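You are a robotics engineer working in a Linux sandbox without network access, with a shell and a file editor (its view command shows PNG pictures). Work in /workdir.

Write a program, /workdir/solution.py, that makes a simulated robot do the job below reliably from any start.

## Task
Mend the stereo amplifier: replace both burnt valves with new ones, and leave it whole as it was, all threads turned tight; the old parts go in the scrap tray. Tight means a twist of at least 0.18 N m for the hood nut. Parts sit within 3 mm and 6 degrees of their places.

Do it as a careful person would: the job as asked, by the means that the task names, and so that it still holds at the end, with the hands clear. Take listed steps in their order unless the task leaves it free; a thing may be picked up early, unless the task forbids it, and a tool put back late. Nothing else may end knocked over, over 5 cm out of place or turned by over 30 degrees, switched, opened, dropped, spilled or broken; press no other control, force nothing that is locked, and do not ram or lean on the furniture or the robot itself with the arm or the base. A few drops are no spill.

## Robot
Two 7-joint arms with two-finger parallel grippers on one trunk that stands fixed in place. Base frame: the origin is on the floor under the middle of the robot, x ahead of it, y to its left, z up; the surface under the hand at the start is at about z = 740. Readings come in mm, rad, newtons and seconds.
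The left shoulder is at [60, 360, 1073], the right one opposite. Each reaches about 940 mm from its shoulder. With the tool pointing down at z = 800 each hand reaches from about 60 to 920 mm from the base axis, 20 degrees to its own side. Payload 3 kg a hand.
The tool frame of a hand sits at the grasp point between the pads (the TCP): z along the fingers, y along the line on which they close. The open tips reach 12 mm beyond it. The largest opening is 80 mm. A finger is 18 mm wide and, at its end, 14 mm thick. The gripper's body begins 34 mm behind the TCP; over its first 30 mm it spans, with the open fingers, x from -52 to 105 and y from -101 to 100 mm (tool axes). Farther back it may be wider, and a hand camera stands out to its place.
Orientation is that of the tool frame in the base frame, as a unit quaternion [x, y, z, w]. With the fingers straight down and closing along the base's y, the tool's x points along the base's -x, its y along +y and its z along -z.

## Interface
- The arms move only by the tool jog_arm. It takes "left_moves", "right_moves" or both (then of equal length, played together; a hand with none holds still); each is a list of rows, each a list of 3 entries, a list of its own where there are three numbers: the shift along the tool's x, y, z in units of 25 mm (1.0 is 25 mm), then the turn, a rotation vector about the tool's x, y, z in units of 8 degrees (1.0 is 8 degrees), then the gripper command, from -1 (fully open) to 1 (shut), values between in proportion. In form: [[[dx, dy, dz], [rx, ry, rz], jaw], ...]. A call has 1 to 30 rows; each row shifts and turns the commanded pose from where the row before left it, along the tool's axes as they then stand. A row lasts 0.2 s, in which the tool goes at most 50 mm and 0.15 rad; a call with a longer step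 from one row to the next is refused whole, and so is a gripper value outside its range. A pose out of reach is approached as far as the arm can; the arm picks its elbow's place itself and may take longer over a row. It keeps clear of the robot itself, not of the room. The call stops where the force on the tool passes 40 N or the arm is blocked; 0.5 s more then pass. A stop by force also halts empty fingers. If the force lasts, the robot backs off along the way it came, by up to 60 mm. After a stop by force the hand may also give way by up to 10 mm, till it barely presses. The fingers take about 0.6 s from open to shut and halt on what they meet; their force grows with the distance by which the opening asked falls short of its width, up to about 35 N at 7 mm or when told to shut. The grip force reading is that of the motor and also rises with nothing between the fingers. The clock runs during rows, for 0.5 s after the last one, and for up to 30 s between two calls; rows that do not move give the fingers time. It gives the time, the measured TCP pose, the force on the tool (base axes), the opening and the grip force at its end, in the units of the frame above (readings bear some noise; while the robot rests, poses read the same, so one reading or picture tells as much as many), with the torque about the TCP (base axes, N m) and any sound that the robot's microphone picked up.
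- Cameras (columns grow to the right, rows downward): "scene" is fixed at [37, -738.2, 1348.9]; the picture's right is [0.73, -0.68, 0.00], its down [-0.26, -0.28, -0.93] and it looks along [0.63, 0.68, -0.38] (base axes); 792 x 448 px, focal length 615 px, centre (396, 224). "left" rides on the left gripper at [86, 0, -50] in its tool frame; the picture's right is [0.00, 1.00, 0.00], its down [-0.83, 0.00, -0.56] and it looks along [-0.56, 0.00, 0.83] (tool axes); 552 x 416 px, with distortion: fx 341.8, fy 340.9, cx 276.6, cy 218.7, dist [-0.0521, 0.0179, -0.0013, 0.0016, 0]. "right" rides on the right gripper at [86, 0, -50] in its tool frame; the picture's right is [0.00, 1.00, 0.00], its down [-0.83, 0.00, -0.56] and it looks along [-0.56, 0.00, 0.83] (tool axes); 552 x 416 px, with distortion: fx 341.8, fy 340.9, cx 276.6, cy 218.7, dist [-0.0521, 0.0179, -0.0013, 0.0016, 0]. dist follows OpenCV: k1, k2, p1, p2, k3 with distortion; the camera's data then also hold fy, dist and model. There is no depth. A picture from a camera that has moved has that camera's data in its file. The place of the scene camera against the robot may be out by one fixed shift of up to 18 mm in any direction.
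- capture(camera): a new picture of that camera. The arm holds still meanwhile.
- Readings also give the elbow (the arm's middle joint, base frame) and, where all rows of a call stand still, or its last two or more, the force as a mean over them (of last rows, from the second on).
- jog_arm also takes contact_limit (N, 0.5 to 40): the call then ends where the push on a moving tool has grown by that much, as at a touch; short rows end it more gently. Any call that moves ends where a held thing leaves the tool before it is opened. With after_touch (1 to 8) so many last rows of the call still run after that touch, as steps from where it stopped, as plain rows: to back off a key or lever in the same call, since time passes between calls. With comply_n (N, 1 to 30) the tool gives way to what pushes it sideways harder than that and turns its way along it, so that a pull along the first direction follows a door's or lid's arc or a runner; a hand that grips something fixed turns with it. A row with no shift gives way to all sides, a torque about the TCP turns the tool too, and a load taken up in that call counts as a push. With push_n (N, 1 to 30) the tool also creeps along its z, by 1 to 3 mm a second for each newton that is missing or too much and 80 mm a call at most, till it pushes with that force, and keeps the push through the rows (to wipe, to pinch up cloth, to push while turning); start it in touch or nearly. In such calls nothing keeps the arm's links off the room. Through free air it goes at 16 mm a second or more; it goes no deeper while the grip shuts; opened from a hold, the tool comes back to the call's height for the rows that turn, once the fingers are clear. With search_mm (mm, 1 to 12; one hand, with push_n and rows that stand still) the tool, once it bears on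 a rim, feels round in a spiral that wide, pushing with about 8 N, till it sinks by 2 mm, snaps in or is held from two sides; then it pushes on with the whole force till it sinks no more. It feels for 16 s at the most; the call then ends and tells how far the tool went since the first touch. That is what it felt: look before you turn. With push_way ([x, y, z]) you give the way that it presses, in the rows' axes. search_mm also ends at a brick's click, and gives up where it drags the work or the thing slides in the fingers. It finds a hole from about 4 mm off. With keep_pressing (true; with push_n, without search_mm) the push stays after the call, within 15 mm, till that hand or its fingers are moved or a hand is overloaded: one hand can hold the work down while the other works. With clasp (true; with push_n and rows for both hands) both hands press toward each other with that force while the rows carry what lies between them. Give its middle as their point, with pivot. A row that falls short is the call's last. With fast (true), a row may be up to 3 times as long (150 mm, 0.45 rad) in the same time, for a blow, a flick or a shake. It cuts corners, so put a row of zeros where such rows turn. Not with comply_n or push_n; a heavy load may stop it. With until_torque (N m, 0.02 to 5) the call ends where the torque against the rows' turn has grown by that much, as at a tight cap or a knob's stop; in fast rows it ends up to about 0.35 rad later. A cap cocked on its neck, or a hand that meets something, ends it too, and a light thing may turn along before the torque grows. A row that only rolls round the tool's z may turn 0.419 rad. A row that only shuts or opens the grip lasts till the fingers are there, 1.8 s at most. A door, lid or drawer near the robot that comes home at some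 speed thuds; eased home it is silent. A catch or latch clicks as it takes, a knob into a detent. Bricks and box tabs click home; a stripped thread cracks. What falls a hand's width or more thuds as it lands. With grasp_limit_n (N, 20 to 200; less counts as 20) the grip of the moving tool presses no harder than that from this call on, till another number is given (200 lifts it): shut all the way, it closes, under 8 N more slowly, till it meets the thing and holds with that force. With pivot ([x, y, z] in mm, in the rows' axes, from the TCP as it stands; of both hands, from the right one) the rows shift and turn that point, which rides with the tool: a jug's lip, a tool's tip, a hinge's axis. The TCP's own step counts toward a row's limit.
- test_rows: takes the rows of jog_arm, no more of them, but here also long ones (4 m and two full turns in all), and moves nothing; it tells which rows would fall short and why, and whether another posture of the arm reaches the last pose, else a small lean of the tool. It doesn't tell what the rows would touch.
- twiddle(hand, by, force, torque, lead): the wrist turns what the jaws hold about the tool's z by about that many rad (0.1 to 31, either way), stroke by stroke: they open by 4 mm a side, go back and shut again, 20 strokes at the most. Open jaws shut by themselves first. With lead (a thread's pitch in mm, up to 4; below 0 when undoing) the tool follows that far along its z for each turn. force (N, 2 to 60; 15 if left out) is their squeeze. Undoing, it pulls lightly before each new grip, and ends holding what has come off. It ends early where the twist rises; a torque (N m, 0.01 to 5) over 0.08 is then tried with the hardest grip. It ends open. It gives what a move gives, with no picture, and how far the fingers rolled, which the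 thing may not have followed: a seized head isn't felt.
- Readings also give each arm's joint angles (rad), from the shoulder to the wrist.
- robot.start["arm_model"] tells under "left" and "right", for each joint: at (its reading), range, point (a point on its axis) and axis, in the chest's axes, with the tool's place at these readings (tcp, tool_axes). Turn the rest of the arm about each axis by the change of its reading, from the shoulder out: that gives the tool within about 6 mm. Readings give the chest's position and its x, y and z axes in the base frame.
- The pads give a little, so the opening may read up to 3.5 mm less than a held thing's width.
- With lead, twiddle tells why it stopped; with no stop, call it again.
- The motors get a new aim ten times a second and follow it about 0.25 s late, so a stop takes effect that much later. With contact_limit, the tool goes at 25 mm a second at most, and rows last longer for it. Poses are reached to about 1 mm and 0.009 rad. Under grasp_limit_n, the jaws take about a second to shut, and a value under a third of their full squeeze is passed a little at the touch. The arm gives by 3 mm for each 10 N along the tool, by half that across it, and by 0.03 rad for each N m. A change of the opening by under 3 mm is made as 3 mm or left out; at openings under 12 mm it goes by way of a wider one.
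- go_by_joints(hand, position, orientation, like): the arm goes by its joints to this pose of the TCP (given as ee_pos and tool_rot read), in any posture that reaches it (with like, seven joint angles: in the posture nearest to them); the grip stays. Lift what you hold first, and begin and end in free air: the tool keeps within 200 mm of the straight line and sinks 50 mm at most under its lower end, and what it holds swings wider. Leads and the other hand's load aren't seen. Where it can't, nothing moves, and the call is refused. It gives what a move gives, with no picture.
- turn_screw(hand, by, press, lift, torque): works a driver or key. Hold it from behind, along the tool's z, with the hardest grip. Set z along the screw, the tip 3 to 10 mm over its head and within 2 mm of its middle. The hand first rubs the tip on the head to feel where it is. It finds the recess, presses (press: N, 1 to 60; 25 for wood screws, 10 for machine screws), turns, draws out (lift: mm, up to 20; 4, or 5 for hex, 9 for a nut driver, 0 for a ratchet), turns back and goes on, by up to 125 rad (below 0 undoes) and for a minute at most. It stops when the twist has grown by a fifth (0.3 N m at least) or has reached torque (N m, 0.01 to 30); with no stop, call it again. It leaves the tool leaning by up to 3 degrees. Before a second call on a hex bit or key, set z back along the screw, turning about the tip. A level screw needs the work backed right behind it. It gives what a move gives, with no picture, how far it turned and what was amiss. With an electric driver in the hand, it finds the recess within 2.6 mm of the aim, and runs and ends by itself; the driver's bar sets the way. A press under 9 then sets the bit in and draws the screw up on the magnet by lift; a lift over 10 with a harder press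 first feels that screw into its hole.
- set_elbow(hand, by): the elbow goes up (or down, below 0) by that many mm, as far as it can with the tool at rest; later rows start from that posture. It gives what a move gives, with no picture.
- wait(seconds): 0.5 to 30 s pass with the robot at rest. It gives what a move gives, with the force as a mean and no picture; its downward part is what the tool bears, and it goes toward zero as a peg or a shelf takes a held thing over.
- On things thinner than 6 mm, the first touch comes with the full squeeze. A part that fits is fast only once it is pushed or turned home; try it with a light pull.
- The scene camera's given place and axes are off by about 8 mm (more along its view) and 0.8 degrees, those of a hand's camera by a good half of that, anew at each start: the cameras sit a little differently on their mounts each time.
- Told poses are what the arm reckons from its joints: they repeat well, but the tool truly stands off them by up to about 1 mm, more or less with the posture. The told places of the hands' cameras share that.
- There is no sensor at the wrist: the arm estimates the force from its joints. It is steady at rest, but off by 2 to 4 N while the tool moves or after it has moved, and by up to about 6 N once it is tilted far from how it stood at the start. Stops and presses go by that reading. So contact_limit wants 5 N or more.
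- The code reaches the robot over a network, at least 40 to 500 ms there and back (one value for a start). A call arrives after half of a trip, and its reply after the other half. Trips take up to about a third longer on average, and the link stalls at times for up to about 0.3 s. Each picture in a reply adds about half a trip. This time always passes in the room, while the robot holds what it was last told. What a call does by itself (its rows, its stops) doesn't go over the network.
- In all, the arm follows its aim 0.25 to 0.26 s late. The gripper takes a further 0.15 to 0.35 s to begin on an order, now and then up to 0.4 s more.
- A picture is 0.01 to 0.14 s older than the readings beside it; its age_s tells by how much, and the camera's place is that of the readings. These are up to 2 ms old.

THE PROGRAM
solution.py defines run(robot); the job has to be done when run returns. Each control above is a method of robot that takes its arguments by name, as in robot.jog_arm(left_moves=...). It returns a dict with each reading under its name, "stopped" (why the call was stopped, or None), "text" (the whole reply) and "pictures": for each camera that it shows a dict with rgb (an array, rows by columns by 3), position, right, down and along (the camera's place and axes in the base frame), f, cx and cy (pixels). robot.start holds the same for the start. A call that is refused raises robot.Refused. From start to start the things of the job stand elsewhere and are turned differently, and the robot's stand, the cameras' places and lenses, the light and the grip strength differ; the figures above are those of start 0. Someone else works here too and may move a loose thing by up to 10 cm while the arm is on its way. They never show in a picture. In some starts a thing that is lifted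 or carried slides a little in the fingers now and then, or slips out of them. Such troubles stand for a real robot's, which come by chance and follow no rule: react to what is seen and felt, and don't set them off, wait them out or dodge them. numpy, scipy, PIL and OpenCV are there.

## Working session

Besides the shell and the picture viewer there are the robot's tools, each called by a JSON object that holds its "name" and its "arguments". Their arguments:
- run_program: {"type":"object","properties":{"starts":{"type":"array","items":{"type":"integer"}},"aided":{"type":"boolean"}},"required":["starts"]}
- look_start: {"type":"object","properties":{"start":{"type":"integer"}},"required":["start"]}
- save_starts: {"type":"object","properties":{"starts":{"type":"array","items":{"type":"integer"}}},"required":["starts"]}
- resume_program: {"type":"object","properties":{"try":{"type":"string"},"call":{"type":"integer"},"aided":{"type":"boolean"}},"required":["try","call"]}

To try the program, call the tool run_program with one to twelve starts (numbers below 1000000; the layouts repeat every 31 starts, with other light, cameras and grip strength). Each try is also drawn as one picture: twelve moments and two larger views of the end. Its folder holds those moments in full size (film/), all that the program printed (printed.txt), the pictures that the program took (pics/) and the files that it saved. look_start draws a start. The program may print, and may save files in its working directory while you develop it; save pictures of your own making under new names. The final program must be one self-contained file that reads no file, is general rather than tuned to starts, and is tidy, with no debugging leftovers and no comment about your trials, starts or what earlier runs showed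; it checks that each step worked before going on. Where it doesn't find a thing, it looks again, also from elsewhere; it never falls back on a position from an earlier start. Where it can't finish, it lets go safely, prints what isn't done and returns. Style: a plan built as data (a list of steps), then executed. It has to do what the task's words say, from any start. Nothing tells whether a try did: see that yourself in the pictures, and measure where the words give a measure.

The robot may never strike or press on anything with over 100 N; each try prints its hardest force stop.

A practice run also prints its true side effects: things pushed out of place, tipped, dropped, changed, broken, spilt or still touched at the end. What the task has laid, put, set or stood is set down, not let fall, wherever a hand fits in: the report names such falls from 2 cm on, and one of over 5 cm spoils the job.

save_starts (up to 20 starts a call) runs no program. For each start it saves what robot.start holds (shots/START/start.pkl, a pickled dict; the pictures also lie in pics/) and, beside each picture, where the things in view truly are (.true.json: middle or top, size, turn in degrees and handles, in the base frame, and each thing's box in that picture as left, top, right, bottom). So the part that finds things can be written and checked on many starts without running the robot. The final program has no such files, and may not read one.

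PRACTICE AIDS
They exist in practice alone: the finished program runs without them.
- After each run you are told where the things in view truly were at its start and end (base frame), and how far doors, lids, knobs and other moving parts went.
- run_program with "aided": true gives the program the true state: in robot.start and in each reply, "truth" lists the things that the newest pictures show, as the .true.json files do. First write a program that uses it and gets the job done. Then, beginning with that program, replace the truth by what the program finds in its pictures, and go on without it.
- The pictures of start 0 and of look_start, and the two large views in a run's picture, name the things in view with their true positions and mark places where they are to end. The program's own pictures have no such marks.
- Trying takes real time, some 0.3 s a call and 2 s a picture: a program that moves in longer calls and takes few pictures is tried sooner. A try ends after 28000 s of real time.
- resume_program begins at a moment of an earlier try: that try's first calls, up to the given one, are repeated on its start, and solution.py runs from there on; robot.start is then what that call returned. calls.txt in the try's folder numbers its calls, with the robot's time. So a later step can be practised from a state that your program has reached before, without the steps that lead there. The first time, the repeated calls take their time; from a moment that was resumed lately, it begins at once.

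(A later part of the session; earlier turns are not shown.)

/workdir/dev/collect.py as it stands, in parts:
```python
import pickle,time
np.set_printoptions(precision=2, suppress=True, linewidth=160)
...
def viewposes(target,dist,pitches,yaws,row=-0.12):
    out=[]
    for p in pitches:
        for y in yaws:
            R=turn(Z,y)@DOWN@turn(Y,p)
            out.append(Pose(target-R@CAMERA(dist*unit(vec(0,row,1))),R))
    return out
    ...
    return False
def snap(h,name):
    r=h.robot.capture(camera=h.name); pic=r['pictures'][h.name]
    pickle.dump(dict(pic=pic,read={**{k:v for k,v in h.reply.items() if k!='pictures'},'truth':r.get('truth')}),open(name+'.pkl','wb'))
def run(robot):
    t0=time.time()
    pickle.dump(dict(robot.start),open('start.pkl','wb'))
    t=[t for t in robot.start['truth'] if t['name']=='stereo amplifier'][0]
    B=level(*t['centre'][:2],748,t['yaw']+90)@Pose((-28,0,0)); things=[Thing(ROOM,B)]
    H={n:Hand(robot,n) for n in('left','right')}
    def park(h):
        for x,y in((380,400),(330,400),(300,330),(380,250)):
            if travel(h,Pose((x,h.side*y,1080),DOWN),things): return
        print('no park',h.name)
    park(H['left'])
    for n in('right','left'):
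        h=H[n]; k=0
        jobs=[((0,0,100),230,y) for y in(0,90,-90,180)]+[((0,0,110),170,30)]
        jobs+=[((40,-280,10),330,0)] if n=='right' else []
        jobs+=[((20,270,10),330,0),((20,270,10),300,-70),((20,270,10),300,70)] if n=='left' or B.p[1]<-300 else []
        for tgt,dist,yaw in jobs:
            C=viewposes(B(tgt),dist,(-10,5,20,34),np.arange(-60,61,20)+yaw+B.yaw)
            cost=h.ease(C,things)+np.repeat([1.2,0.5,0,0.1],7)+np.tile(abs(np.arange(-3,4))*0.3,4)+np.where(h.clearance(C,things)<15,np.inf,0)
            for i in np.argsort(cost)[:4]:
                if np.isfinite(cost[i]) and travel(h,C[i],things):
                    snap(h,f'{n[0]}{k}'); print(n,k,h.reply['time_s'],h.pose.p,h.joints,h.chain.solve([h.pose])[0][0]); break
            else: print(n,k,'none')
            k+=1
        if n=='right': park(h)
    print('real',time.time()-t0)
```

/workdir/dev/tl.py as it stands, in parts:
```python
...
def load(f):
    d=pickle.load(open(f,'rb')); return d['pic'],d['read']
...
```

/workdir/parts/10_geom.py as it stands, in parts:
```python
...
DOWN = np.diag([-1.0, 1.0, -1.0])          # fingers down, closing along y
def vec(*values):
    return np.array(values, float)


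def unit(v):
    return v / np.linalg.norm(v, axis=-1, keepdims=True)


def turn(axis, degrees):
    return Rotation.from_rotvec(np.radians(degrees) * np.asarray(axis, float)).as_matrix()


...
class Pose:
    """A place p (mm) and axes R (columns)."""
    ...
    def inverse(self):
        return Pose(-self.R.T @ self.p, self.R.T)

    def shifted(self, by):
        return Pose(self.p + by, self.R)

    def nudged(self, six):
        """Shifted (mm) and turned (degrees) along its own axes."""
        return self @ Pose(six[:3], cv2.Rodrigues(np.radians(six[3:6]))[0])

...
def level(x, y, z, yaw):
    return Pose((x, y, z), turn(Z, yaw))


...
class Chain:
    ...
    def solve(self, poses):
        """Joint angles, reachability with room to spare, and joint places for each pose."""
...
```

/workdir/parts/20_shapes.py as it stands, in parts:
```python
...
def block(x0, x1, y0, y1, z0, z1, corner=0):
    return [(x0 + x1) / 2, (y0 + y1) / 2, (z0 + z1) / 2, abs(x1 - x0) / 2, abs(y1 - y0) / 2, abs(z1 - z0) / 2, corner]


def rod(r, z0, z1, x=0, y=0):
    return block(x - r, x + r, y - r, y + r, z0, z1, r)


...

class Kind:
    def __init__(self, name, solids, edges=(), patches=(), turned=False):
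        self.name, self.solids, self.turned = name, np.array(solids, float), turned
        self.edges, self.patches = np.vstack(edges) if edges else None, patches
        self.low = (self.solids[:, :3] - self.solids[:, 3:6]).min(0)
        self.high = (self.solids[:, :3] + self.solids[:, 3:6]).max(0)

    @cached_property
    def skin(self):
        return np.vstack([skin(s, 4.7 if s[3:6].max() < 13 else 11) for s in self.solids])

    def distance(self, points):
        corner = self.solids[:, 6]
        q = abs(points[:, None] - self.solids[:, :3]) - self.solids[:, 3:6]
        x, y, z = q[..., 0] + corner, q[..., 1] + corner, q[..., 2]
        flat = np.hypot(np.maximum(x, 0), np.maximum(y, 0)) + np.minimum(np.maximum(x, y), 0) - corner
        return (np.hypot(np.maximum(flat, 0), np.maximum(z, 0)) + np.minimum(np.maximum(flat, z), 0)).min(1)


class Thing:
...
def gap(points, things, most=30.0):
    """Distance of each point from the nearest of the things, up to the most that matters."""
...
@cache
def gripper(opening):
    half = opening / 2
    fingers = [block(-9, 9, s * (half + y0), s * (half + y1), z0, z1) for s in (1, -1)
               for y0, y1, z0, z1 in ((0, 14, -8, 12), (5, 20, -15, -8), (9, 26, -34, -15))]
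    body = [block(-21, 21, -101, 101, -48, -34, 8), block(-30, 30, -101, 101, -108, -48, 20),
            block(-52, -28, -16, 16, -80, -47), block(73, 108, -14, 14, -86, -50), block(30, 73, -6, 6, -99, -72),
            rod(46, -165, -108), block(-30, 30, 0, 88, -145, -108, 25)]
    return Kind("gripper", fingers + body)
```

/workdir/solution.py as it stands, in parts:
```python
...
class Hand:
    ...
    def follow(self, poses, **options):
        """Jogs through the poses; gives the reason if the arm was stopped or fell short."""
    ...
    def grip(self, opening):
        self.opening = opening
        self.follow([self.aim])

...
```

View /workdir/v/a.png

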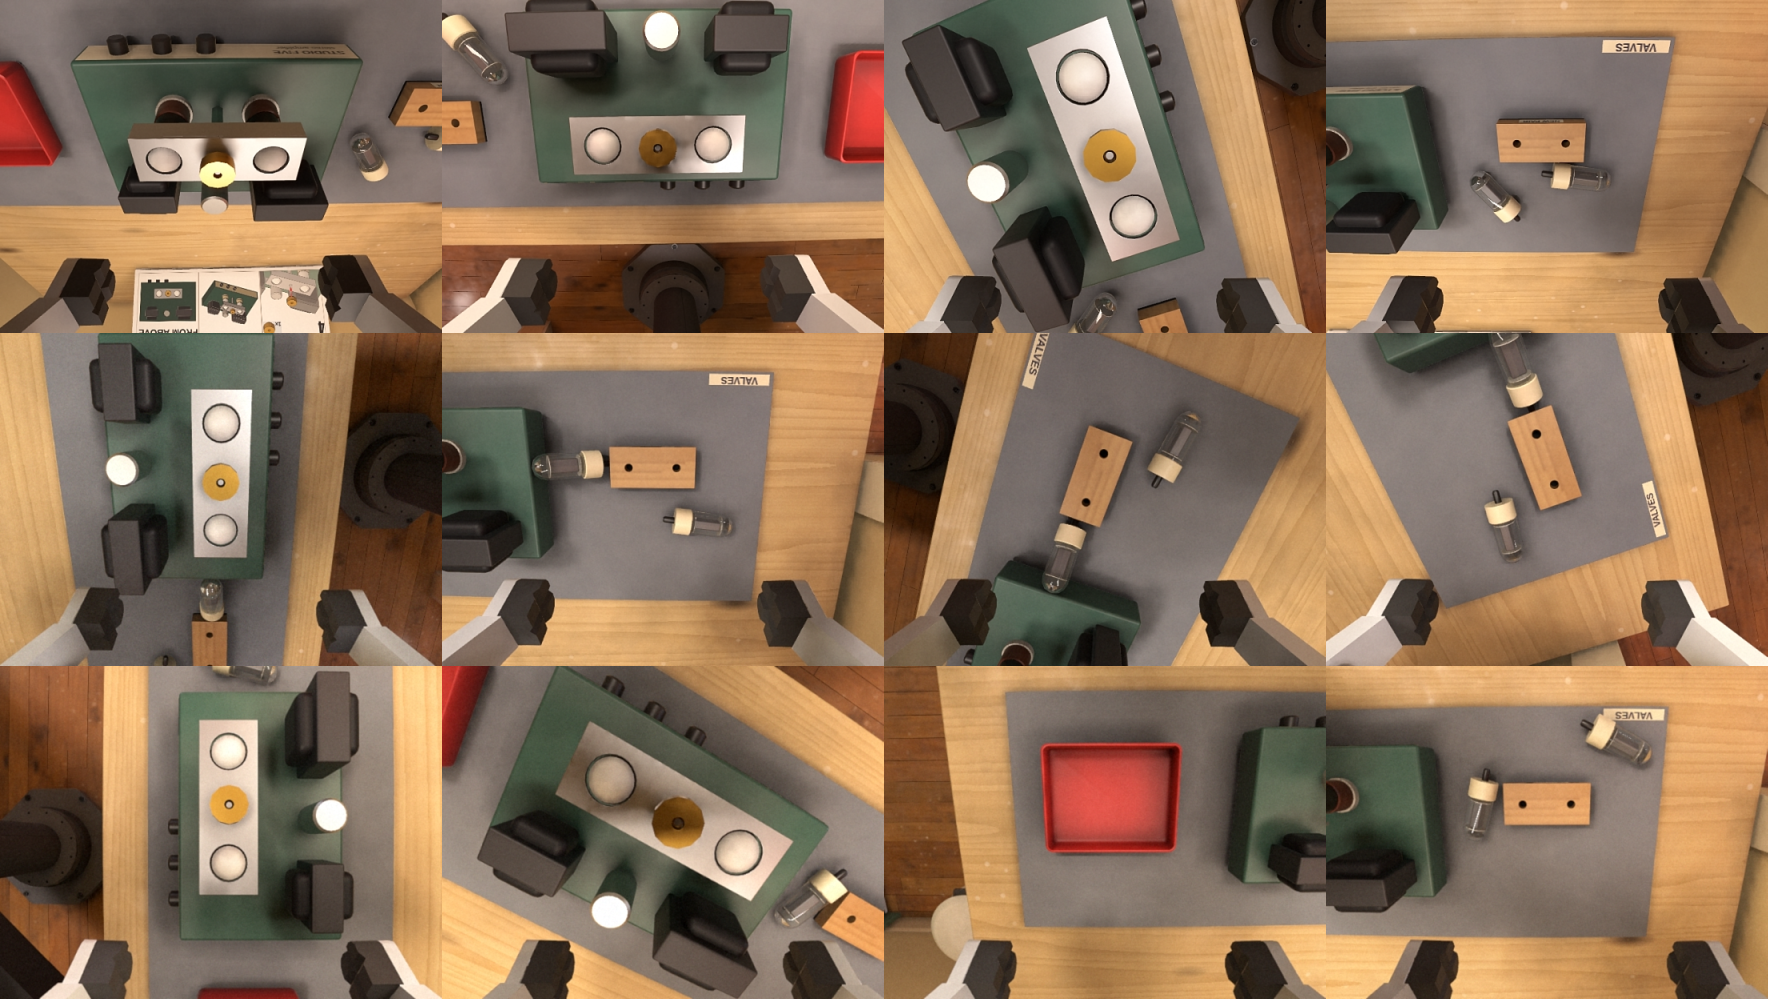

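```bash
cd /workdir; python - <<'EOF'
exec(open('parts/10_geom.py').read())
import pickle
ims=[]
for s,n in((31,'l5'),(32,'r1'),(49,'r5'),(32,'l7')):
    d=pickle.load(open(f'runs/014_start{s}/{n}.pkl','rb')); p=d['pic']; r=d['read']; h='left' if n[0]=='l' else 'right'
    T=Pose(r[h+'_ee_pos'],Rotation.from_quat(r[h+'_tool_rot']).as_matrix()); C=T.inverse()@Pose(p['position'],np.array([p['right'],p['down'],p['along']]).T)
    print(C.p.round(2),C.R.round(3).tolist(),p['f'],p['fy'],p['cx'],p['cy'],p['dist'],p['age_s'],r[h+'_width'])
    im=p['rgb'][...,::-1]
    ims.append(cv2.resize(np.hstack([im[296:,20:180],im[296:,380:540]]),None,fx=2.6,fy=2.6,interpolation=cv2.INTER_CUBIC))
cv2.imwrite('v/a.png',np.vstack([np.hstack(ims[:2]),np.hstack(ims[2:])]))
EOF
```

```text
[ 86.16  -1.35 -51.2 ] [[0.003, -0.827, -0.562], [1.0, 0.001, 0.003], [-0.002, -0.562, 0.827]] 341.8 340.9 276.6 218.7 [-0.0521  0.0179 -0.0013  0.0016  0.    ] 0.023 79.9
[ 86.06   0.41 -51.3 ] [[-0.002, -0.828, -0.561], [1.0, -0.001, -0.002], [0.001, -0.561, 0.828]] 341.8 340.9 276.6 218.7 [-0.0521  0.0179 -0.0013  0.0016  0.    ] 0.026 80.0
[ 85.89  -0.17 -51.25] [[0.002, -0.825, -0.565], [1.0, 0.001, 0.002], [-0.001, -0.564, 0.825]] 341.8 340.9 276.6 218.7 [-0.0521  0.0179 -0.0013  0.0016  0.    ] 0.028 80.0
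[ 87.11   0.68 -50.51] [[-0.002, -0.827, -0.562], [1.0, -0.002, 0.0], [-0.001, -0.562, 0.827]] 341.8 340.9 276.6 218.7 [-0.0521  0.0179 -0.0013  0.0016  0.    ] 0.028 80.0
```

View /workdir/v/a.png

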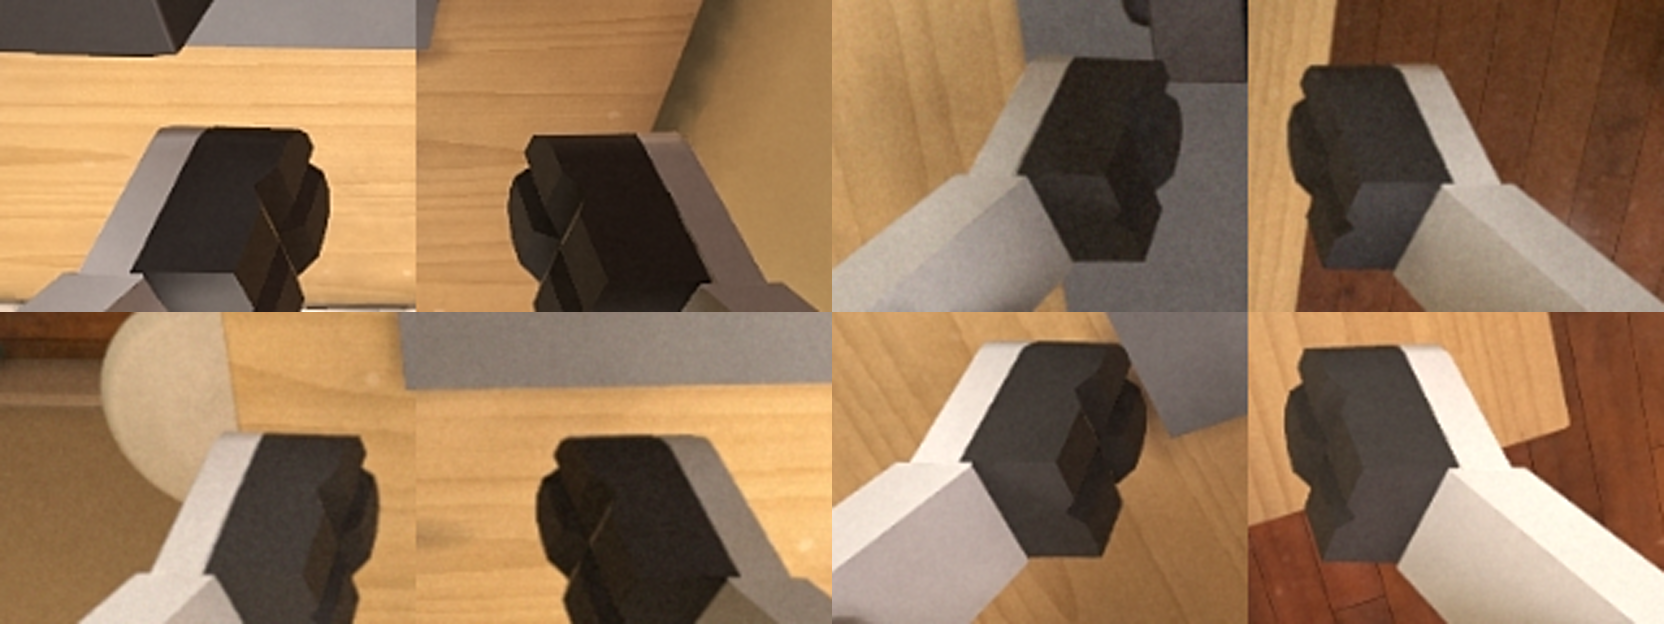

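```bash
cd /workdir; python - <<'EOF'
s=open('parts/20_shapes.py').read()
i=s.index('@cache\ndef gripper')
s=s[:i].replace('''class Kind:''','''def marks(points, tangents, face, other, radius=0):
    """Edge marks: place, direction, the normals of the two faces that meet there, and a flank's radius."""
    return np.hstack([np.broadcast_to(a, points.shape) for a in (points, tangents, face, other)]
                     + [np.full((len(points), 1), radius)])


def line(a, b, spacing):
    a, b = vec(*a), vec(*b)
    count = max(1, round(np.linalg.norm(b - a) / spacing))
    return a + (np.arange(count)[:, None] + 0.5) / count * (b - a)


def circle(r, z, count, x=0, y=0, arc=360):
    angles = np.radians(((np.arange(count) + 0.5) / count - 0.5) * arc)
    return np.c_[x + r * np.cos(angles), y + r * np.sin(angles), np.full(count, z)]


def area(x0, x1, y0, y1, z, spacing):
    return np.vstack([line(p, (p[0], y1, z), spacing) for p in line((x0, y0, z), (x1, y0, z), spacing)])


def ridge(a, b, face, other=None, spacing=5):
    return marks(line(a, b, spacing), unit(vec(*b) - a), face, face if other is None else other)


def frame(x0, x1, y0, y1, z, spacing, inset=2, face=Z):
    """The four sides of a level rectangle."""
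    return ([ridge((x, y0 + inset, z), (x, y1 - inset, z), face, side, spacing) for x, side in ((x0, -X), (x1, X))]
            + [ridge((x0 + inset, y, z), (x1 - inset, y, z), face, side, spacing) for y, side in ((y0, -Y), (y1, Y))])


def ring(r, z, face=Z, x=0, y=0, hole=False, count=20):
    out = circle(1, 0, count)
    return marks(circle(r, z, count, x, y), np.cross(Z, out), face, face if hole else out)


def flanks(r, z0, z1, spacing=3):
    """The outline of a turned thing, whose x is taken toward the camera."""
    return [marks(line((0, s * r, z0), (0, s * r, z1), spacing), Z, X, X, r) for s in (1, -1)]


class Kind:''')
open('parts/20_shapes.py','w').write(s.rstrip()+'\n')
EOF
cat > parts/25_kinds.py <<'EOF'


@cache
def gripper(opening):
    half = opening / 2
    fingers = [block(-9, 9, s * (half + y0), s * (half + y1), z0, z1) for s in (1, -1)
               for y0, y1, z0, z1 in ((0, 14, -8, 12), (5, 20, -15, -8), (9, 26, -34, -15))]
    body = [block(-21, 21, -101, 101, -48, -34, 8), block(-30, 30, -101, 101, -108, -48, 20),
            block(-52, -28, -16, 16, -80, -47), block(73, 108, -14, 14, -86, -50), block(30, 73, -6, 6, -99, -72),
            rod(46, -165, -108), block(-30, 30, 0, 88, -145, -108, 25)]
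    edges = [ridge((xa, s * (half + ya), za), (xb, s * (half + yb), zb), X, spacing=1.2) for s in (1, -1)
             for (xa, ya, za), (xb, yb, zb) in (((8.7, 9, -6), (8.7, 9, 7)), ((8.7, 14, -5), (8.7, 14, 7)),
                                                ((8, 3, 10.5), (8, 12, 10.5)), ((7, 8, -7.5), (-6, 8, -7.5)),
                                                ((-8.7, 1, -7.5), (-8.7, 7, -7.5)))]
    pads = [("black", np.vstack([line((8.7, s * (half + y), -6), (8.7, s * (half + y), 8), 3) for y in (3, 7)]), X)
            for s in (1, -1)]
    return Kind("gripper", fingers + body, edges, pads)


def valve(name, base, more):
    edges = (flanks(16, -29, -11) + flanks(4, -42, -31) + flanks(14, -7, 29, 4)
             + [ring(16, -30, -Z), ring(16, -10, Z)])
    return Kind(name, [rod(4, -44, -30), rod(16, -30, -10), rod(14, -10, 38), rod(9, 38, 44)], edges, more, turned=True)


NEW = valve("new valve", "cream", [])
BURNT = valve("burnt valve", "brown", [])
NUT = Kind("nut", [rod(13.4, -8, 8)],
           flanks(13.3, -7, 7) + [ring(r, s * 8, s * Z, hole=r < 5) for r in (13.3, 3.2) for s in (1, -1)], turned=True)
HOOD = Kind("hood", [block(-22, 22, -66, 66, -3, 0), block(-22, -19, -66, 66, -21, 0), block(19, 22, -66, 66, -21, 0)],
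            frame(-22, 22, -66, 66, 0, 4) + [ring(r, 0, y=y, hole=True) for r, y in ((14.2, -42), (3.5, 0), (14.2, 42))]
            + [ridge((s * 22, -64, -21), (s * 22, 64, -21), s * X, -Z, 6) for s in (1, -1)])
AMP = Kind("amplifier",
           [block(-50, 120, -130, 130, 0, 48), block(-64, -50, -90, 2, 12, 36), rod(5.5, 48, 122), rod(3, 122, 138),
            rod(18, 48, 56, y=-42), rod(18, 48, 56, y=42), rod(14, 48, 105, x=88),
            block(70, 100, 45, 112, 48, 115), block(55, 115, 52, 105, 48, 106),
            block(72, 98, -108, -52, 48, 102), block(58, 112, -102, -58, 48, 95)],
           frame(-50, 119.5, -129.5, 129.5, 47, 8, 8) + frame(70, 100, 45, 112, 115, 8) + frame(72, 98, -108, -52, 102, 8)
           + [ring(r, 56, y=y, hole=r < 5) for r in (18, 4.35) for y in (-42, 42)]
           + [ring(13, 105, x=88), ring(5.5, 122, count=10)])
TRAY = Kind("tray", [block(-60, 60, -75, 75, 0, 4)] + [block(s * 56, s * 60, -75, 75, 0, 35) for s in (1, -1)]
            + [block(-60, 60, s * 71, s * 75, 0, 35) for s in (1, -1)], frame(-60, 60, -75, 75, 35, 6, 10))
HOLDER = Kind("holder", [block(-24, 24, -50, 50, 0, 20)],
              frame(-24, 24, -50, 50, 20, 5) + [ring(4.5, 20, y=y, hole=True, count=10) for y in (-28, 28)])
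BENCH = Kind("bench", [block(-150, 150, -400, 400, -8, 0), block(-207, 595, -480, 530, -60, -8),
                       block(-60, 650, 530, 600, -8, 1200), block(370, 650, -480, 530, -8, 330)],
             frame(-150, 150, -400, 400, 0, 15))
EOF
cat > parts/30_vision.py <<'EOF'


# ---------------------------------------------------------------- seeing

CAMERA = Pose((86, 0, -50), turn(Y, -34) @ turn(Z, 90))       # a hand's camera in the tool's frame


class View:
    """One picture, undistorted, with the place of its camera."""

    def __init__(self, picture, mount=Pose(), opening=None):
        self.told = Pose(picture["position"], np.transpose([picture["right"], picture["down"], picture["along"]]))
        self.mount, self.slack = mount, np.zeros(3)
        self.focal = vec(picture["f"], picture.get("fy", picture["f"]))
        self.centre = vec(picture["cx"], picture["cy"])
        matrix = np.array([[self.focal[0], 0, self.centre[0]], [0, self.focal[1], self.centre[1]], [0, 0, 1]])
        rgb = cv2.undistort(np.float32(picture["rgb"]), matrix, np.array(picture.get("dist", np.zeros(5))))
        self.image = np.log(rgb + 20)
        self.size = vec(*rgb.shape[1::-1])
        self.fingers = None if opening is None else gripper(round(opening, 1))

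    @property
    def camera(self):
        return (self.told @ self.mount).shifted(self.slack)

    @property
    def tool(self):
        return (self.told @ CAMERA.inverse()).shifted(self.slack)

    def project(self, points):
        """Pixels of the points, whether they lie in the picture, and the points in the camera's frame."""
        local = self.camera.inverse()(points)
        pixels = local[..., :2] / np.maximum(local[..., 2:], 1) * self.focal + self.centre
        return pixels, (local[..., 2] > 20) & ((pixels > 4) & (pixels < self.size - 5)).all(-1), local

    def across(self, local, tangents):
        """Unit normals, in the picture, of edges through these points of the camera's frame."""
        normal = np.cross(local, tangents @ self.camera.R)[..., :2]
        return normal / (np.linalg.norm(normal, axis=-1, keepdims=True) + 1e-9)

    def hidden(self, points, things):
        """Which of the points lie behind one of the things, or behind the fingers."""
        things = things + [Thing(self.fingers, self.tool)] if self.fingers else things
        way = self.camera.p - points
        length = np.linalg.norm(way, axis=1, keepdims=True)
        steps = np.minimum(np.r_[2.5, 5:60:4, 60:200:7], length - 50)[..., None]
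        return (gap(points[:, None] + steps * (way / length)[:, None], things, 1.0) < -0.7).any(1)

    def steps(self, pixels, normals, reach):
        """Where the picture changes along each normal: offsets in pixels, and strengths from 0 to 1."""
        offsets = np.arange(-reach - 1.5, reach + 1.6, 0.5)
        spots = pixels[:, None] + offsets[:, None] * normals[:, None]
        profile = sum(cv2.remap(self.image, np.float32(spots + k * normals[:, None, ::-1] * (1, -1)), None,
                                cv2.INTER_LINEAR, borderMode=cv2.BORDER_REPLICATE) for k in (-1, 0, 1)) / 3
        slope = np.linalg.norm(profile[:, 4:] - profile[:, :-4], axis=2)
        before, here, after = slope[:, :-2], slope[:, 1:-1], slope[:, 2:]
        fraction = 0.5 * (before - after) / np.minimum(before - 2 * here + after, -1e-6)
        peak = (here > before) & (here >= after)
        return offsets[3:-3] + 0.5 * fraction * peak, peak * here ** 3 / (here ** 3 + 0.16 ** 3)


def facing(p, R, camera):
    """Axes of turned things, rolled about their z till their x points toward the camera."""
    z = R[..., 2]
    y = unit(np.cross(z, camera - p) + 1e-9)
    return np.stack([np.cross(y, z), y, z], -1)


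def outline(thing, view, others):
    """The thing's edge marks that the view can show: places and directions."""
    edges, pose, camera = thing.kind.edges, thing.pose, view.camera.p
    if thing.kind.turned:
        pose = Pose(pose.p, facing(pose.p, pose.R, camera))
    eye, points = pose.inverse()(camera), edges[:, :3].copy()
    if thing.kind.turned:
        lean = np.minimum(edges[:, 12] / eye[0], 1)
        points += np.c_[edges[:, 12] * lean, points[:, 1] * (np.sqrt(1 - lean ** 2) - 1), 0 * lean]
    sight = unit(eye - points)
    seen = np.maximum(np.sum(sight * edges[:, 6:9], 1), np.sum(sight * edges[:, 9:12], 1)) > 0.1
    points, tangents = pose(points), edges[:, 3:6] @ pose.R.T
    seen &= view.project(points)[1]
    if others is not None:
        seen[seen] = ~view.hidden(points[seen], others)
    return points[seen], tangents[seen]


def fit(views, groups, others=(), reach=8, mount=None, slack=0.01, log=None):
    """Moves groups of things till their edges lie on those of the pictures.

    A group is its things and how far it may shift (mm) and turn (degrees) along the axes of the first of them.
    With mount, the camera's seat on the hand is fitted too; slack is how far each view's place may be out.
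    Gives for each group the share of its marks that found an edge, and their number."""
    spread = np.concatenate([s for _, s in groups] + [np.zeros(6) if mount is None else mount]
                            + [np.full(3 * len(views), slack)]) + 1e-4
    total, seat = np.zeros(len(spread)), 6 * len(groups)
    everything = list(others) + [t for things, _ in groups for t in things]
    for width in np.r_[np.geomspace(reach, 2, 5), 2]:
        rows, offsets, strengths, owners = [], [], [], []
        for v, view in enumerate(views):
            parts = [(g, outline(t, view, everything)) for g, (things, _) in enumerate(groups) for t in things]
            if mount is not None:
                parts.append((-1, outline(Thing(view.fingers, view.tool), view, None)))
            for g, (points, tangents) in (part for part in parts if len(part[1][0])):
                pixels, _, local = view.project(points)
                normals = view.across(local, tangents)
                flat = normals * view.focal / local[:, 2:]
                pull = np.c_[flat, -np.sum(flat * local[:, :2], 1) / local[:, 2]] @ view.camera.R.T
                J = np.zeros((len(points), len(spread)))
                bodies = [(seat, view.camera, -1)] + ([(6 * g, groups[g][0][0].pose, 1)] if g >= 0 else [])
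                for column, pose, sign in bodies:
                    J[:, column:column + 6] = sign * np.c_[pull @ pose.R, np.radians(np.cross(points - pose.p, pull) @ pose.R)]
                J[:, seat + 6 + 3 * v:seat + 9 + 3 * v] = -pull * (g >= 0)
                offset, strength = view.steps(pixels, normals, np.ceil(1.5 * width))
                rows.append(J), offsets.append(offset), strengths.append(strength), owners.append(np.full(len(J), g))
        if not rows:
            return [(0.0, 0)] * len(groups)
        J, offsets, strengths, owners = (np.concatenate(a) for a in (rows, offsets, strengths, owners))
        change = np.zeros(len(spread))
        for blur in width * vec(0.6, 0.5, 0.4, 0.35):
            likely = strengths * np.exp(-0.5 * ((offsets - (J @ change)[:, None]) / blur) ** 2)
            weight = likely.sum(1) / (likely.sum(1) + 0.25) / (0.4 + 0.4 * blur) ** 2
            target = (likely * offsets).sum(1) / (likely.sum(1) + 1e-9)
            change = np.linalg.solve(J.T @ (weight[:, None] * J) + np.diag(spread ** -2.0),
                                     J.T @ (weight * target) - total / spread ** 2)
        total += change
        for g, (things, _) in enumerate(groups):
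            shift = things[0].pose.nudged(change[6 * g:]) @ things[0].pose.inverse()
            for thing in things:
                thing.pose = shift @ thing.pose
        for v, view in enumerate(views):
            view.mount, view.slack = view.mount.nudged(change[seat:]), view.slack + change[seat + 6 + 3 * v:][:3]
    support = (strengths * (abs(offsets - (J @ change)[:, None]) < 1.2)).max(1)
    return [(support[owners == g].sum() / max(np.sum(owners == g), 1), np.sum(owners == g))
            for g in list(range(len(groups))) + [-1] * (mount is not None)]
EOF
sed -i '/^CAMERA = /,+1d' parts/40_hand.py
cat > dev/lib.py <<'EOF'
import glob,pickle,time,json,sys,os
for f in sorted(glob.glob('/workdir/parts/*.py')): exec(compile(open(f).read(),f,'exec'))
np.set_printoptions(precision=2, suppress=True, linewidth=170)
def loadv(f,mount=Pose()):
    d=pickle.load(open(f,'rb')); p=d['pic']; r=d['read']
    h=min(('left','right'),key=lambda h:np.linalg.norm(np.array(r.get(h+'_ee_pos',(1e4,0,0)))-p['position']))
    v=View(p,mount,r.get(h+'_width',80.0)); v.truth=r.get('truth'); v.name=f; return v
def truths(s):
    T={}
    for c in ('scene','left','right'):
        for t in json.load(open(f'/workdir/shots/{s%31}/pics/000_{c}.true.json'))['things']: T[(t['name'],tuple(t.get('centre',t.get('top'))))]=t
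    return list(T.values())
def trueamp(s):
    t=[t for t in truths(s) if t['name']=='hood nut'][0]; return level(*t['centre'][:2],748,t['yaw']+90)
def world(s):
    A=trueamp(s); T=lambda k,*p:Thing(k,A@Pose(p))
    return dict(amp=T(AMP,0,0,0),hood=T(HOOD,0,0,125),nut=T(NUT,0,0,133),b0=T(BURNT,0,-42,86),b1=T(BURNT,0,42,86),bench=T(BENCH,55,0,0),tray=T(TRAY,25,-280,0),holder=T(HOLDER,15,260,0))
def six(P): return np.r_[P.p,np.degrees(Rotation.from_matrix(P.R).as_rotvec())]
def draw(v,things,S=1,fing=True,others=None):
    im=np.clip(np.exp(v.image)-20,0,255)[...,::-1].astype(np.uint8); im=cv2.resize(im,None,fx=S,fy=S,interpolation=cv2.INTER_CUBIC)
    L=[outline(t,v,things if others is None else others) for t in things]+([outline(Thing(v.fingers,v.tool),v,None)] if fing and v.fingers else [])
    for P,_ in L:
        for p in v.project(P)[0]: cv2.circle(im,tuple(np.round(((p+.5)*S-.5)*8).astype(int)),8,(255,255,0),-1,cv2.LINE_AA,3)
    return im
def sheet(ims,cols,out='/workdir/v/a.png'):
    H=max(i.shape[0] for i in ims);W=max(i.shape[1] for i in ims)
    ims=[cv2.copyMakeBorder(i,0,H-i.shape[0],0,W-i.shape[1],0) for i in ims]
    while len(ims)%cols: ims.append(ims[0]*0)
    cv2.imwrite(out,np.vstack([np.hstack(ims[i:i+cols]) for i in range(0,len(ims),cols)]))
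EOF
cat > dev/t2.py <<'EOF'
exec(open('/workdir/dev/lib.py').read())
s=pickle.load(open('shots/3/start.pkl','rb')); v=View(s['pictures']['left'],opening=80); print(v.tool.p,s['left_ee_pos'],six(Pose(v.tool.p,DOWN).inverse()@v.tool))
ims=[];M={}
for s,h in((31,'r'),(31,'l'),(32,'r'),(32,'l'),(49,'r')):
    W=world(s); V=[loadv(f) for f in sorted(glob.glob(f'runs/014_start{s}/{h}[0-9].pkl'))]
    G=[([W[k] for k in('amp','hood','nut','bench','tray','holder')],vec(.3,.3,.3,0,0,.05))]
    t=time.time()
    for reach in (20,10,4): r=fit(V,G,[W['b0'],W['b1']],reach=reach,mount=vec(6,6,6,.6,.6,.6),slack=.01 if reach>10 else .6)
    print(s,h,np.array(r).ravel(),six(V[0].mount),np.abs([v.slack for v in V]).max(0),round(time.time()-t,1)); M[s,h]=(V,W)
    ims.append(draw(V[3],list(W.values()),1.5))
sheet(ims[:4],2); pickle.dump({k:[(v.mount.p,v.mount.R,v.slack) for v in V] for k,(V,W) in M.items()},open('v/cal.pkl','wb'))
EOF
python dev/t2.py
```

```text
[ 638.47  246.   1150.87] [637.0, 246.5, 1149.4] [ 0.    0.    0.    0.02 -0.31 -0.01]
31 r [   0.8  2309.      0.81  510.  ] [ 1.15  2.92 -4.75  0.06  0.65  0.64] [2.12 1.92 0.87] 1.9
31 l [   0.82 2497.      0.96  464.  ] [-0.56 -3.45  3.52  0.05 -0.36 -0.25] [0.77 0.92 0.62] 2.1
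32 r [   0.78 2257.      0.8   540.  ] [  0.57   0.86 -10.38  -0.39  -0.04  -0.43] [1.73 2.11 0.16] 1.9
32 l [   0.79 2630.      0.81  720.  ] [ 3.19  5.9  -4.84 -0.34 -0.06 -0.14] [1.88 1.71 0.46] 2.2
49 r [   0.78 2720.      0.92  522.  ] [-5.4  -4.61  0.4  -0.42 -0.2  -0.08] [0.72 0.63 0.38] 2.3
```

View /workdir/v/a.png

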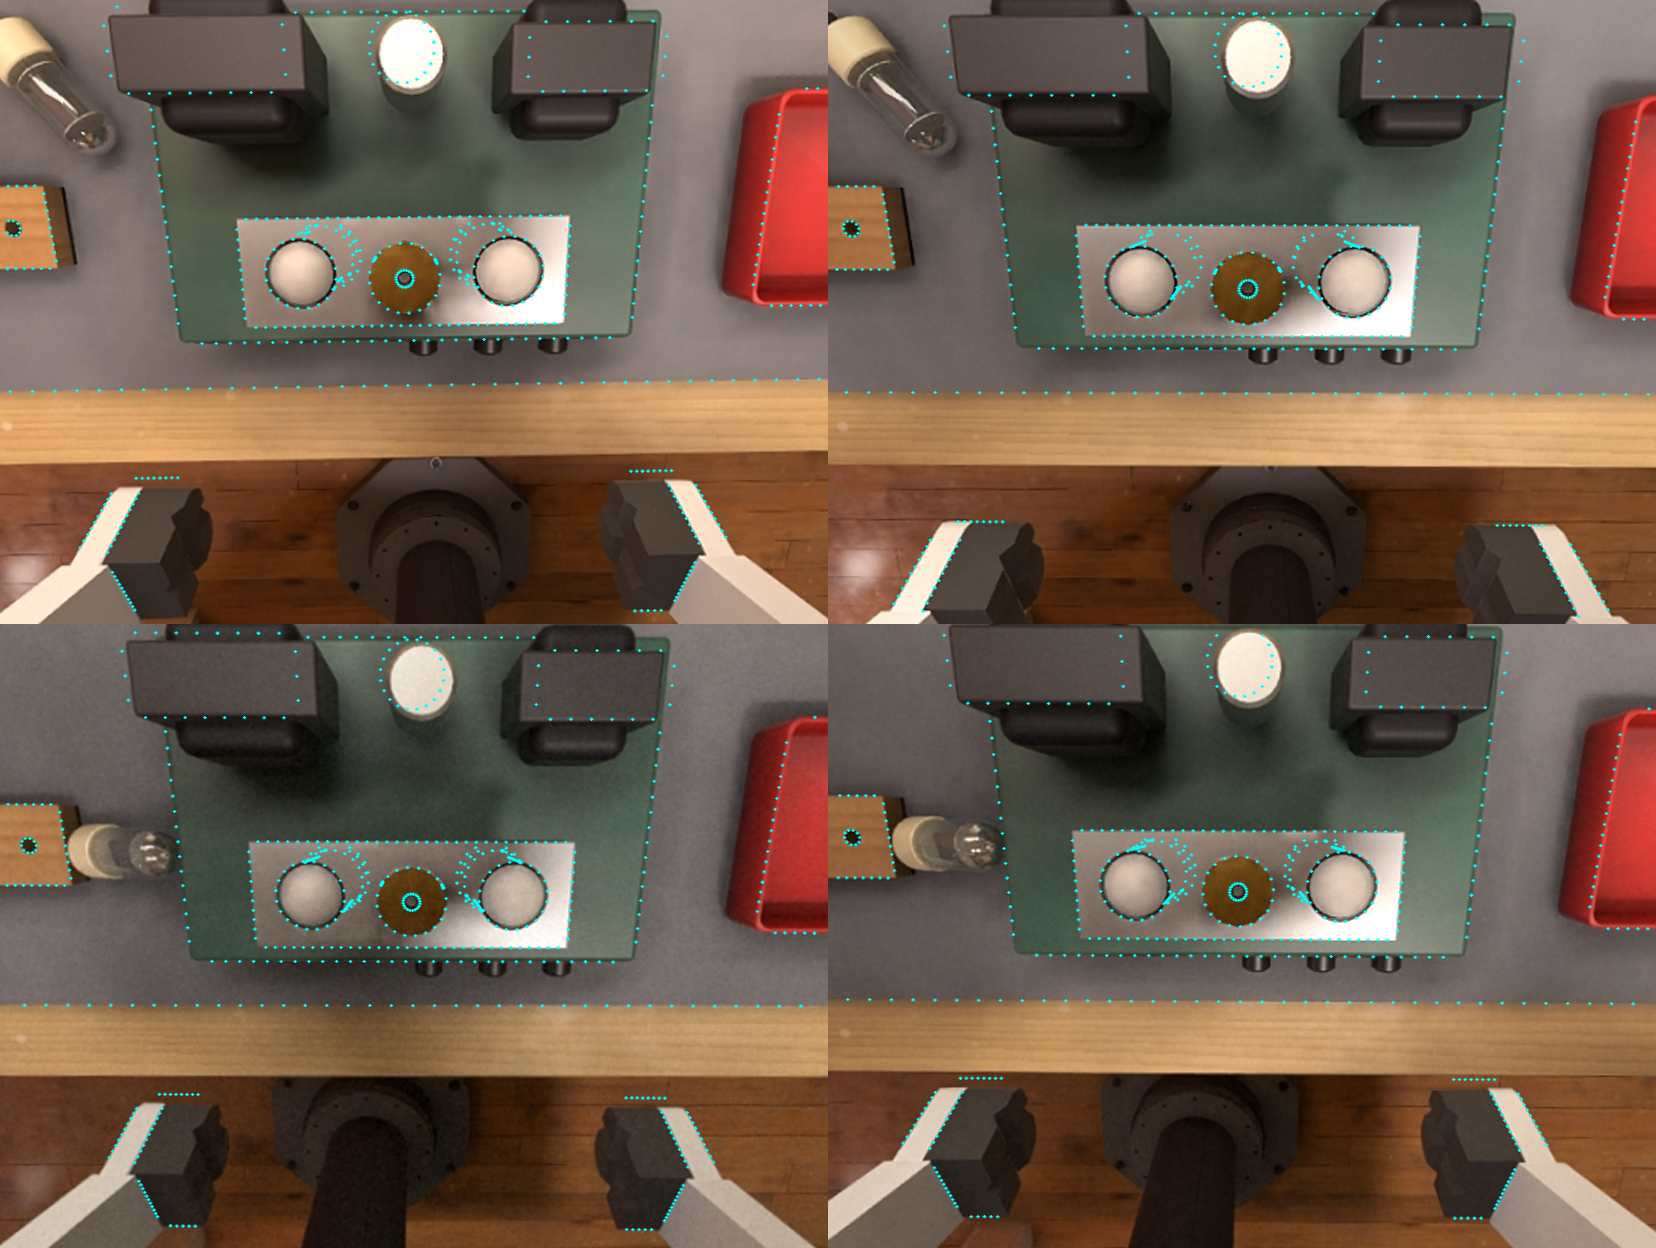

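```bash
cd /workdir; cat > dev/t3.py <<'EOF'
exec(open('/workdir/dev/lib.py').read())
def rel(p,r,h):
    T=Pose(r[h+'_ee_pos'],Rotation.from_quat(r[h+'_tool_rot']).as_matrix())
    return six(CAMERA.inverse()@T.inverse()@View(p).told),(T.inverse()@View(p).told).p
for h in('left','right'):
    A=[]
    for s in range(31):
        r=pickle.load(open(f'shots/{s}/start.pkl','rb')); A.append(np.concatenate(rel(r['pictures'][h],r,h)))
    print(h,np.mean(A,0),np.std(A,0))
print(np.array(A)[:4,6:])
for f in sorted(glob.glob('runs/014_start31/[lr][0-9].pkl'))[:8]+sorted(glob.glob('runs/010_start3/a*.pkl'))[:8]:
    d=pickle.load(open(f,'rb')); h='left' if '/l' in f else 'right'; print(f[-6:],*rel(d['pic'],d['read'],h))
print(d['pic']['position'],d['pic']['right'],d['pic']['along'])
EOF
python dev/t3.py
```

```text
left [ -0.27   0.52  -0.88  -0.22  -0.01  -0.    86.06  -0.27 -51.02] [0.79 0.79 0.54 0.07 0.05 0.06 0.94 0.79 0.16]
right [ -0.08   0.29  -0.76  -0.21   0.     0.01  86.19  -0.08 -50.8 ] [0.42 0.39 0.77 0.06 0.05 0.07 0.55 0.42 0.67]
[[ 86.7    0.5  -51.1 ]
 [ 86.1   -0.2  -50.9 ]
 [ 86.1    0.37 -51.1 ]
 [ 85.3   -0.63 -50.5 ]]
l0.pkl [-1.62  0.13 -0.27 -0.26 -0.17  0.04] [ 86.04  -1.62 -50.3 ]
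l1.pkl [ 0.1  -1.4  -0.84 -0.24 -0.12  0.26] [ 87.63   0.1  -49.91]
l2.pkl [ 0.71  1.12 -1.13 -0.15 -0.03 -0.04] [ 85.71   0.71 -51.56]
l3.pkl [ 0.98 -0.3  -1.24 -0.2   0.13 -0.02] [ 86.94   0.98 -50.86]
l4.pkl [-0.46 -0.77 -1.61 -0.34 -0.06  0.13] [ 87.54  -0.46 -50.91]
l5.pkl [-1.35  0.54 -1.08 -0.21  0.16 -0.07] [ 86.16  -1.35 -51.2 ]
l6.pkl [-0.01  0.99 -0.69 -0.23  0.03 -0.16] [ 85.56  -0.01 -51.12]
l7.pkl [ 0.3  -0.51 -1.07 -0.19 -0.16  0.23] [ 87.02   0.3  -50.6 ]
a0.pkl [-0.01  0.01 -0.58 -0.18 -0.13 -0.07] [ 86.32  -0.01 -50.49]
a1.pkl [ 0.12 -0.13 -0.62 -0.28 -0.05 -0.01] [ 86.46   0.12 -50.44]
10.pkl [ 0.49  0.08 -0.7  -0.2  -0.1  -0.05] [ 86.33   0.49 -50.62]
11.pkl [-0.13 -0.21 -0.82 -0.27 -0.03 -0.09] [ 86.63  -0.13 -50.57]
a2.pkl [ 0.17  0.09 -0.34 -0.39 -0.07 -0.05] [ 86.11   0.17 -50.33]
a3.pkl [-0.2  -0.7  -0.29 -0.3  -0.03  0.  ] [ 86.74  -0.2  -49.85]
a4.pkl [ 0.07 -0.18 -0.58 -0.21 -0.08 -0.04] [ 86.47   0.07 -50.38]
a5.pkl [ 0.24  0.23 -0.69 -0.16 -0.16 -0.07] [ 86.2    0.24 -50.7 ]
[604.1 -84.2 992.6] [-1.  0. -0.] [ 0.    0.56 -0.83]
```

```bash
cd /workdir; sed -i 's/^CAMERA = Pose((86, 0, -50), turn(Y, -34) @ turn(Z, 90))       #/CAMERA = Pose((86.3, 0, -50.45), turn(Y, -34.25) @ turn(Z, 90))     #/' parts/30_vision.py
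python - <<'EOF'
s=open('dev/collect.py').read()
s=s.replace("def snap(h,name):\n","def snap(h,name):\n    h.follow([h.aim]*3)\n")
s=s.replace("t=[t for t in robot.start['truth'] if t['name']=='stereo amplifier'][0]","t=[t for t in robot.start['truth'] if t['name']=='hood nut'][0]").replace("@Pose((-28,0,0))","")
s=s.replace("import pickle,time","import pickle,time,builtins\nLOG=open('log.txt','w')\ndef print(*a): builtins.print(*a,file=LOG,flush=True)")
s=s.replace("+[((0,0,110),170,30)]","+[((0,0,110),170,30),((0,0,80),200,1),((0,0,80),200,-81),((0,0,80),200,81)]")
s=s.replace("C=viewposes(B(tgt),dist,(-10,5,20,34),","if k==4: h.grip(44)\n            C=viewposes(B(tgt),dist,(-10,5,20,34) if yaw%10==0 else (-30,-25,-20,-15),")
open('dev/collect.py','w').write(s)
EOF
cat parts/*.py dev/collect.py > solution.py
```

```text
(no output)
```

{"name": "run_program", "arguments": {"starts": [39,45,60,58], "aided": true}}

```text
start 39: the program ran to its end; ended at 113 s after 87 calls; force stops 0; side effects: none; picture: runs/015_start39/film.png
truly, at the start (base frame, mm): valve hood middle [704.0, 2.0, 862.0], turned -90.0 degrees; new valve middle [714.0, 338.0, 764.0], turned 10.0 degrees; new valve middle [719.0, 234.0, 798.0], turned -90.0 degrees; hood nut middle [704.0, 2.0, 881.0], turned -90.0 degrees; burnt valve middle [704.0, 44.0, 834.0], turned -90.0 degrees; burnt valve middle [704.0, -40.0, 834.0], turned -90.0 degrees; scrap top [729.0, -278.0, 752.0], turned -90.0 degrees; valve holder middle [719.0, 262.0, 758.0], turned -90.0 degrees; scrap tray middle [729.0, -278.0, 765.0], turned -90.0 degrees
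truly, at the end (base frame, mm): valve hood middle [704.0, 2.0, 862.0], turned -90.0 degrees; new valve middle [714.0, 338.0, 764.0], turned 10.0 degrees; new valve middle [719.0, 234.0, 798.0], turned -90.0 degrees; hood nut middle [704.0, 2.0, 881.0], turned -90.0 degrees; burnt valve middle [704.0, 44.0, 834.0], turned -90.0 degrees; burnt valve middle [704.0, -40.0, 834.0], turned -90.0 degrees; scrap top [729.0, -278.0, 752.0], turned -90.0 degrees; valve holder middle [719.0, 262.0, 758.0], turned -90.0 degrees; stereo amplifier middle [732.0, 2.0, 817.0], turned -90.0 degrees; kit board middle [759.0, 2.0, 744.0], turned -90.0 degrees; teal mailer front wall middle [626.0, 187.0, 601.0], turned to 0.0 degrees (shut 90.0, open 0.0)
truly, parts that move: teal mailer front wall turns from 90 (shut) to 0 (open) degrees: 0 at the start, 0 to 0 on the way, 0 at the end

start 45: the program ran to its end; ended at 109 s after 87 calls; force stops 0; side effects: none; picture: runs/015_start45/film.png
truly, at the start (base frame, mm): valve hood middle [604.0, 52.0, 862.0], turned -90.0 degrees; new valve middle [504.0, 289.0, 761.0], turned 138.0 degrees; new valve middle [683.0, 254.0, 763.0], turned 179.0 degrees; hood nut middle [604.0, 52.0, 881.0], turned -90.0 degrees; burnt valve middle [604.0, 94.0, 834.0], turned -90.0 degrees; burnt valve middle [604.0, 10.0, 834.0], turned -90.0 degrees; scrap top [629.0, -228.0, 752.0], turned -90.0 degrees; scrap tray middle [629.0, -228.0, 765.0], turned -90.0 degrees; valve holder middle [619.0, 312.0, 758.0], turned -90.0 degrees; stereo amplifier middle [632.0, 52.0, 817.0], turned -90.0 degrees
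truly, at the end (base frame, mm): valve hood middle [604.0, 52.0, 862.0], turned -90.0 degrees; new valve middle [504.0, 289.0, 761.0], turned 138.0 degrees; new valve middle [683.0, 254.0, 763.0], turned 179.0 degrees; hood nut middle [604.0, 52.0, 881.0], turned -90.0 degrees; burnt valve middle [604.0, 94.0, 834.0], turned -90.0 degrees; burnt valve middle [604.0, 10.0, 834.0], turned -90.0 degrees; scrap top [629.0, -228.0, 752.0], turned -90.0 degrees; valve holder middle [619.0, 312.0, 758.0], turned -90.0 degrees; stereo amplifier middle [632.0, 52.0, 817.0], turned -90.0 degrees; kit board middle [659.0, 52.0, 744.0], turned -90.0 degrees; teal mailer front wall middle [526.0, 237.0, 601.0], turned to 0.0 degrees (shut 90.0, open 0.0); scrap tray middle [629.0, -228.0, 765.0], turned -90.0 degrees
truly, parts that move: teal mailer right front ear turns from 90 (shut) to 0 (open) degrees: -0 at the start, -0 to -0 on the way, -0 at the end; teal mailer front wall turns from 90 (shut) to 0 (open) degrees: 0 at the start, 0 to 0 on the way, 0 at the end

start 60: the program ran to its end; ended at 125 s after 87 calls; force stops 0; side effects: none; picture: runs/015_start60/film.png
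truly, at the start (base frame, mm): valve hood middle [604.0, 52.0, 862.0], turned -90.0 degrees; new valve middle [667.0, 383.0, 767.0], turned 43.0 degrees; new valve middle [567.0, 222.0, 764.0], turned -178.0 degrees; hood nut middle [604.0, 52.0, 881.0], turned -90.0 degrees; burnt valve middle [604.0, 94.0, 834.0], turned -90.0 degrees; burnt valve middle [604.0, 10.0, 834.0], turned -90.0 degrees; scrap top [629.0, -228.0, 752.0], turned -90.0 degrees; scrap tray middle [629.0, -228.0, 765.0], turned -90.0 degrees; valve holder middle [619.0, 312.0, 758.0], turned -90.0 degrees; stereo amplifier middle [632.0, 52.0, 817.0], turned -90.0 degrees
truly, at the end (base frame, mm): valve hood middle [604.0, 52.0, 862.0], turned -90.0 degrees; new valve middle [667.0, 383.0, 767.0], turned 43.0 degrees; new valve middle [567.0, 222.0, 764.0], turned -178.0 degrees; hood nut middle [604.0, 52.0, 881.0], turned -90.0 degrees; burnt valve middle [604.0, 94.0, 834.0], turned -90.0 degrees; burnt valve middle [604.0, 10.0, 834.0], turned -90.0 degrees; scrap top [629.0, -228.0, 752.0], turned -90.0 degrees; valve holder middle [619.0, 312.0, 758.0], turned -90.0 degrees; stereo amplifier middle [632.0, 52.0, 817.0], turned -90.0 degrees; kit board middle [659.0, 52.0, 744.0], turned -90.0 degrees; scrap tray middle [629.0, -228.0, 765.0], turned -90.0 degrees

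start 58: the program ran to its end; ended at 120 s after 87 calls; force stops 0; side effects: none; picture: runs/015_start58/film.png
truly, at the start (base frame, mm): valve hood middle [504.0, 52.0, 862.0], turned -90.0 degrees; new valve middle [436.0, 384.0, 764.0], turned 110.0 degrees; new valve middle [581.0, 217.0, 764.0], turned -152.0 degrees; hood nut middle [504.0, 52.0, 881.0], turned -90.0 degrees; burnt valve middle [504.0, 94.0, 834.0], turned -90.0 degrees; burnt valve middle [504.0, 10.0, 834.0], turned -90.0 degrees; scrap top [529.0, -228.0, 752.0], turned -90.0 degrees; valve holder middle [519.0, 312.0, 758.0], turned -90.0 degrees; scrap tray middle [529.0, -228.0, 765.0], turned -90.0 degrees; stereo amplifier middle [532.0, 52.0, 817.0], turned -90.0 degrees
truly, at the end (base frame, mm): valve hood middle [504.0, 52.0, 862.0], turned -90.0 degrees; new valve middle [436.0, 384.0, 764.0], turned 110.0 degrees; new valve middle [581.0, 217.0, 764.0], turned -152.0 degrees; hood nut middle [504.0, 52.0, 881.0], turned -90.0 degrees; burnt valve middle [504.0, 94.0, 834.0], turned -90.0 degrees; burnt valve middle [504.0, 10.0, 834.0], turned -90.0 degrees; scrap top [529.0, -228.0, 752.0], turned -90.0 degrees; valve holder middle [519.0, 312.0, 758.0], turned -90.0 degrees; stereo amplifier middle [532.0, 52.0, 817.0], turned -90.0 degrees; kit board middle [559.0, 52.0, 744.0], turned -90.0 degrees; scrap tray middle [529.0, -228.0, 765.0], turned -90.0 degrees; teal mailer front wall middle [426.0, 237.0, 601.0], turned to 0.0 degrees (shut 90.0, open 0.0)
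truly, parts that move: teal mailer right front ear turns from 90 (shut) to 0 (open) degrees: -0 at the start, -0 to -0 on the way, -0 at the end; teal mailer front wall turns from 90 (shut) to 0 (open) degrees: 0 at the start, 0 to 0 on the way, 0 at the end
```

```bash
cd /workdir; for s in 39 45 60 58; do ls runs/015_start$s/*.pkl | wc -l; grep -v '^[lr]' runs/015_start$s/log.txt | cut -c1-200; tail -1 runs/015_start$s/log.txt; done
```

```text
21
real 147.31310200691223
21
real 139.5463092327118
21
real 150.20086693763733
21
real 151.2330722808838
```

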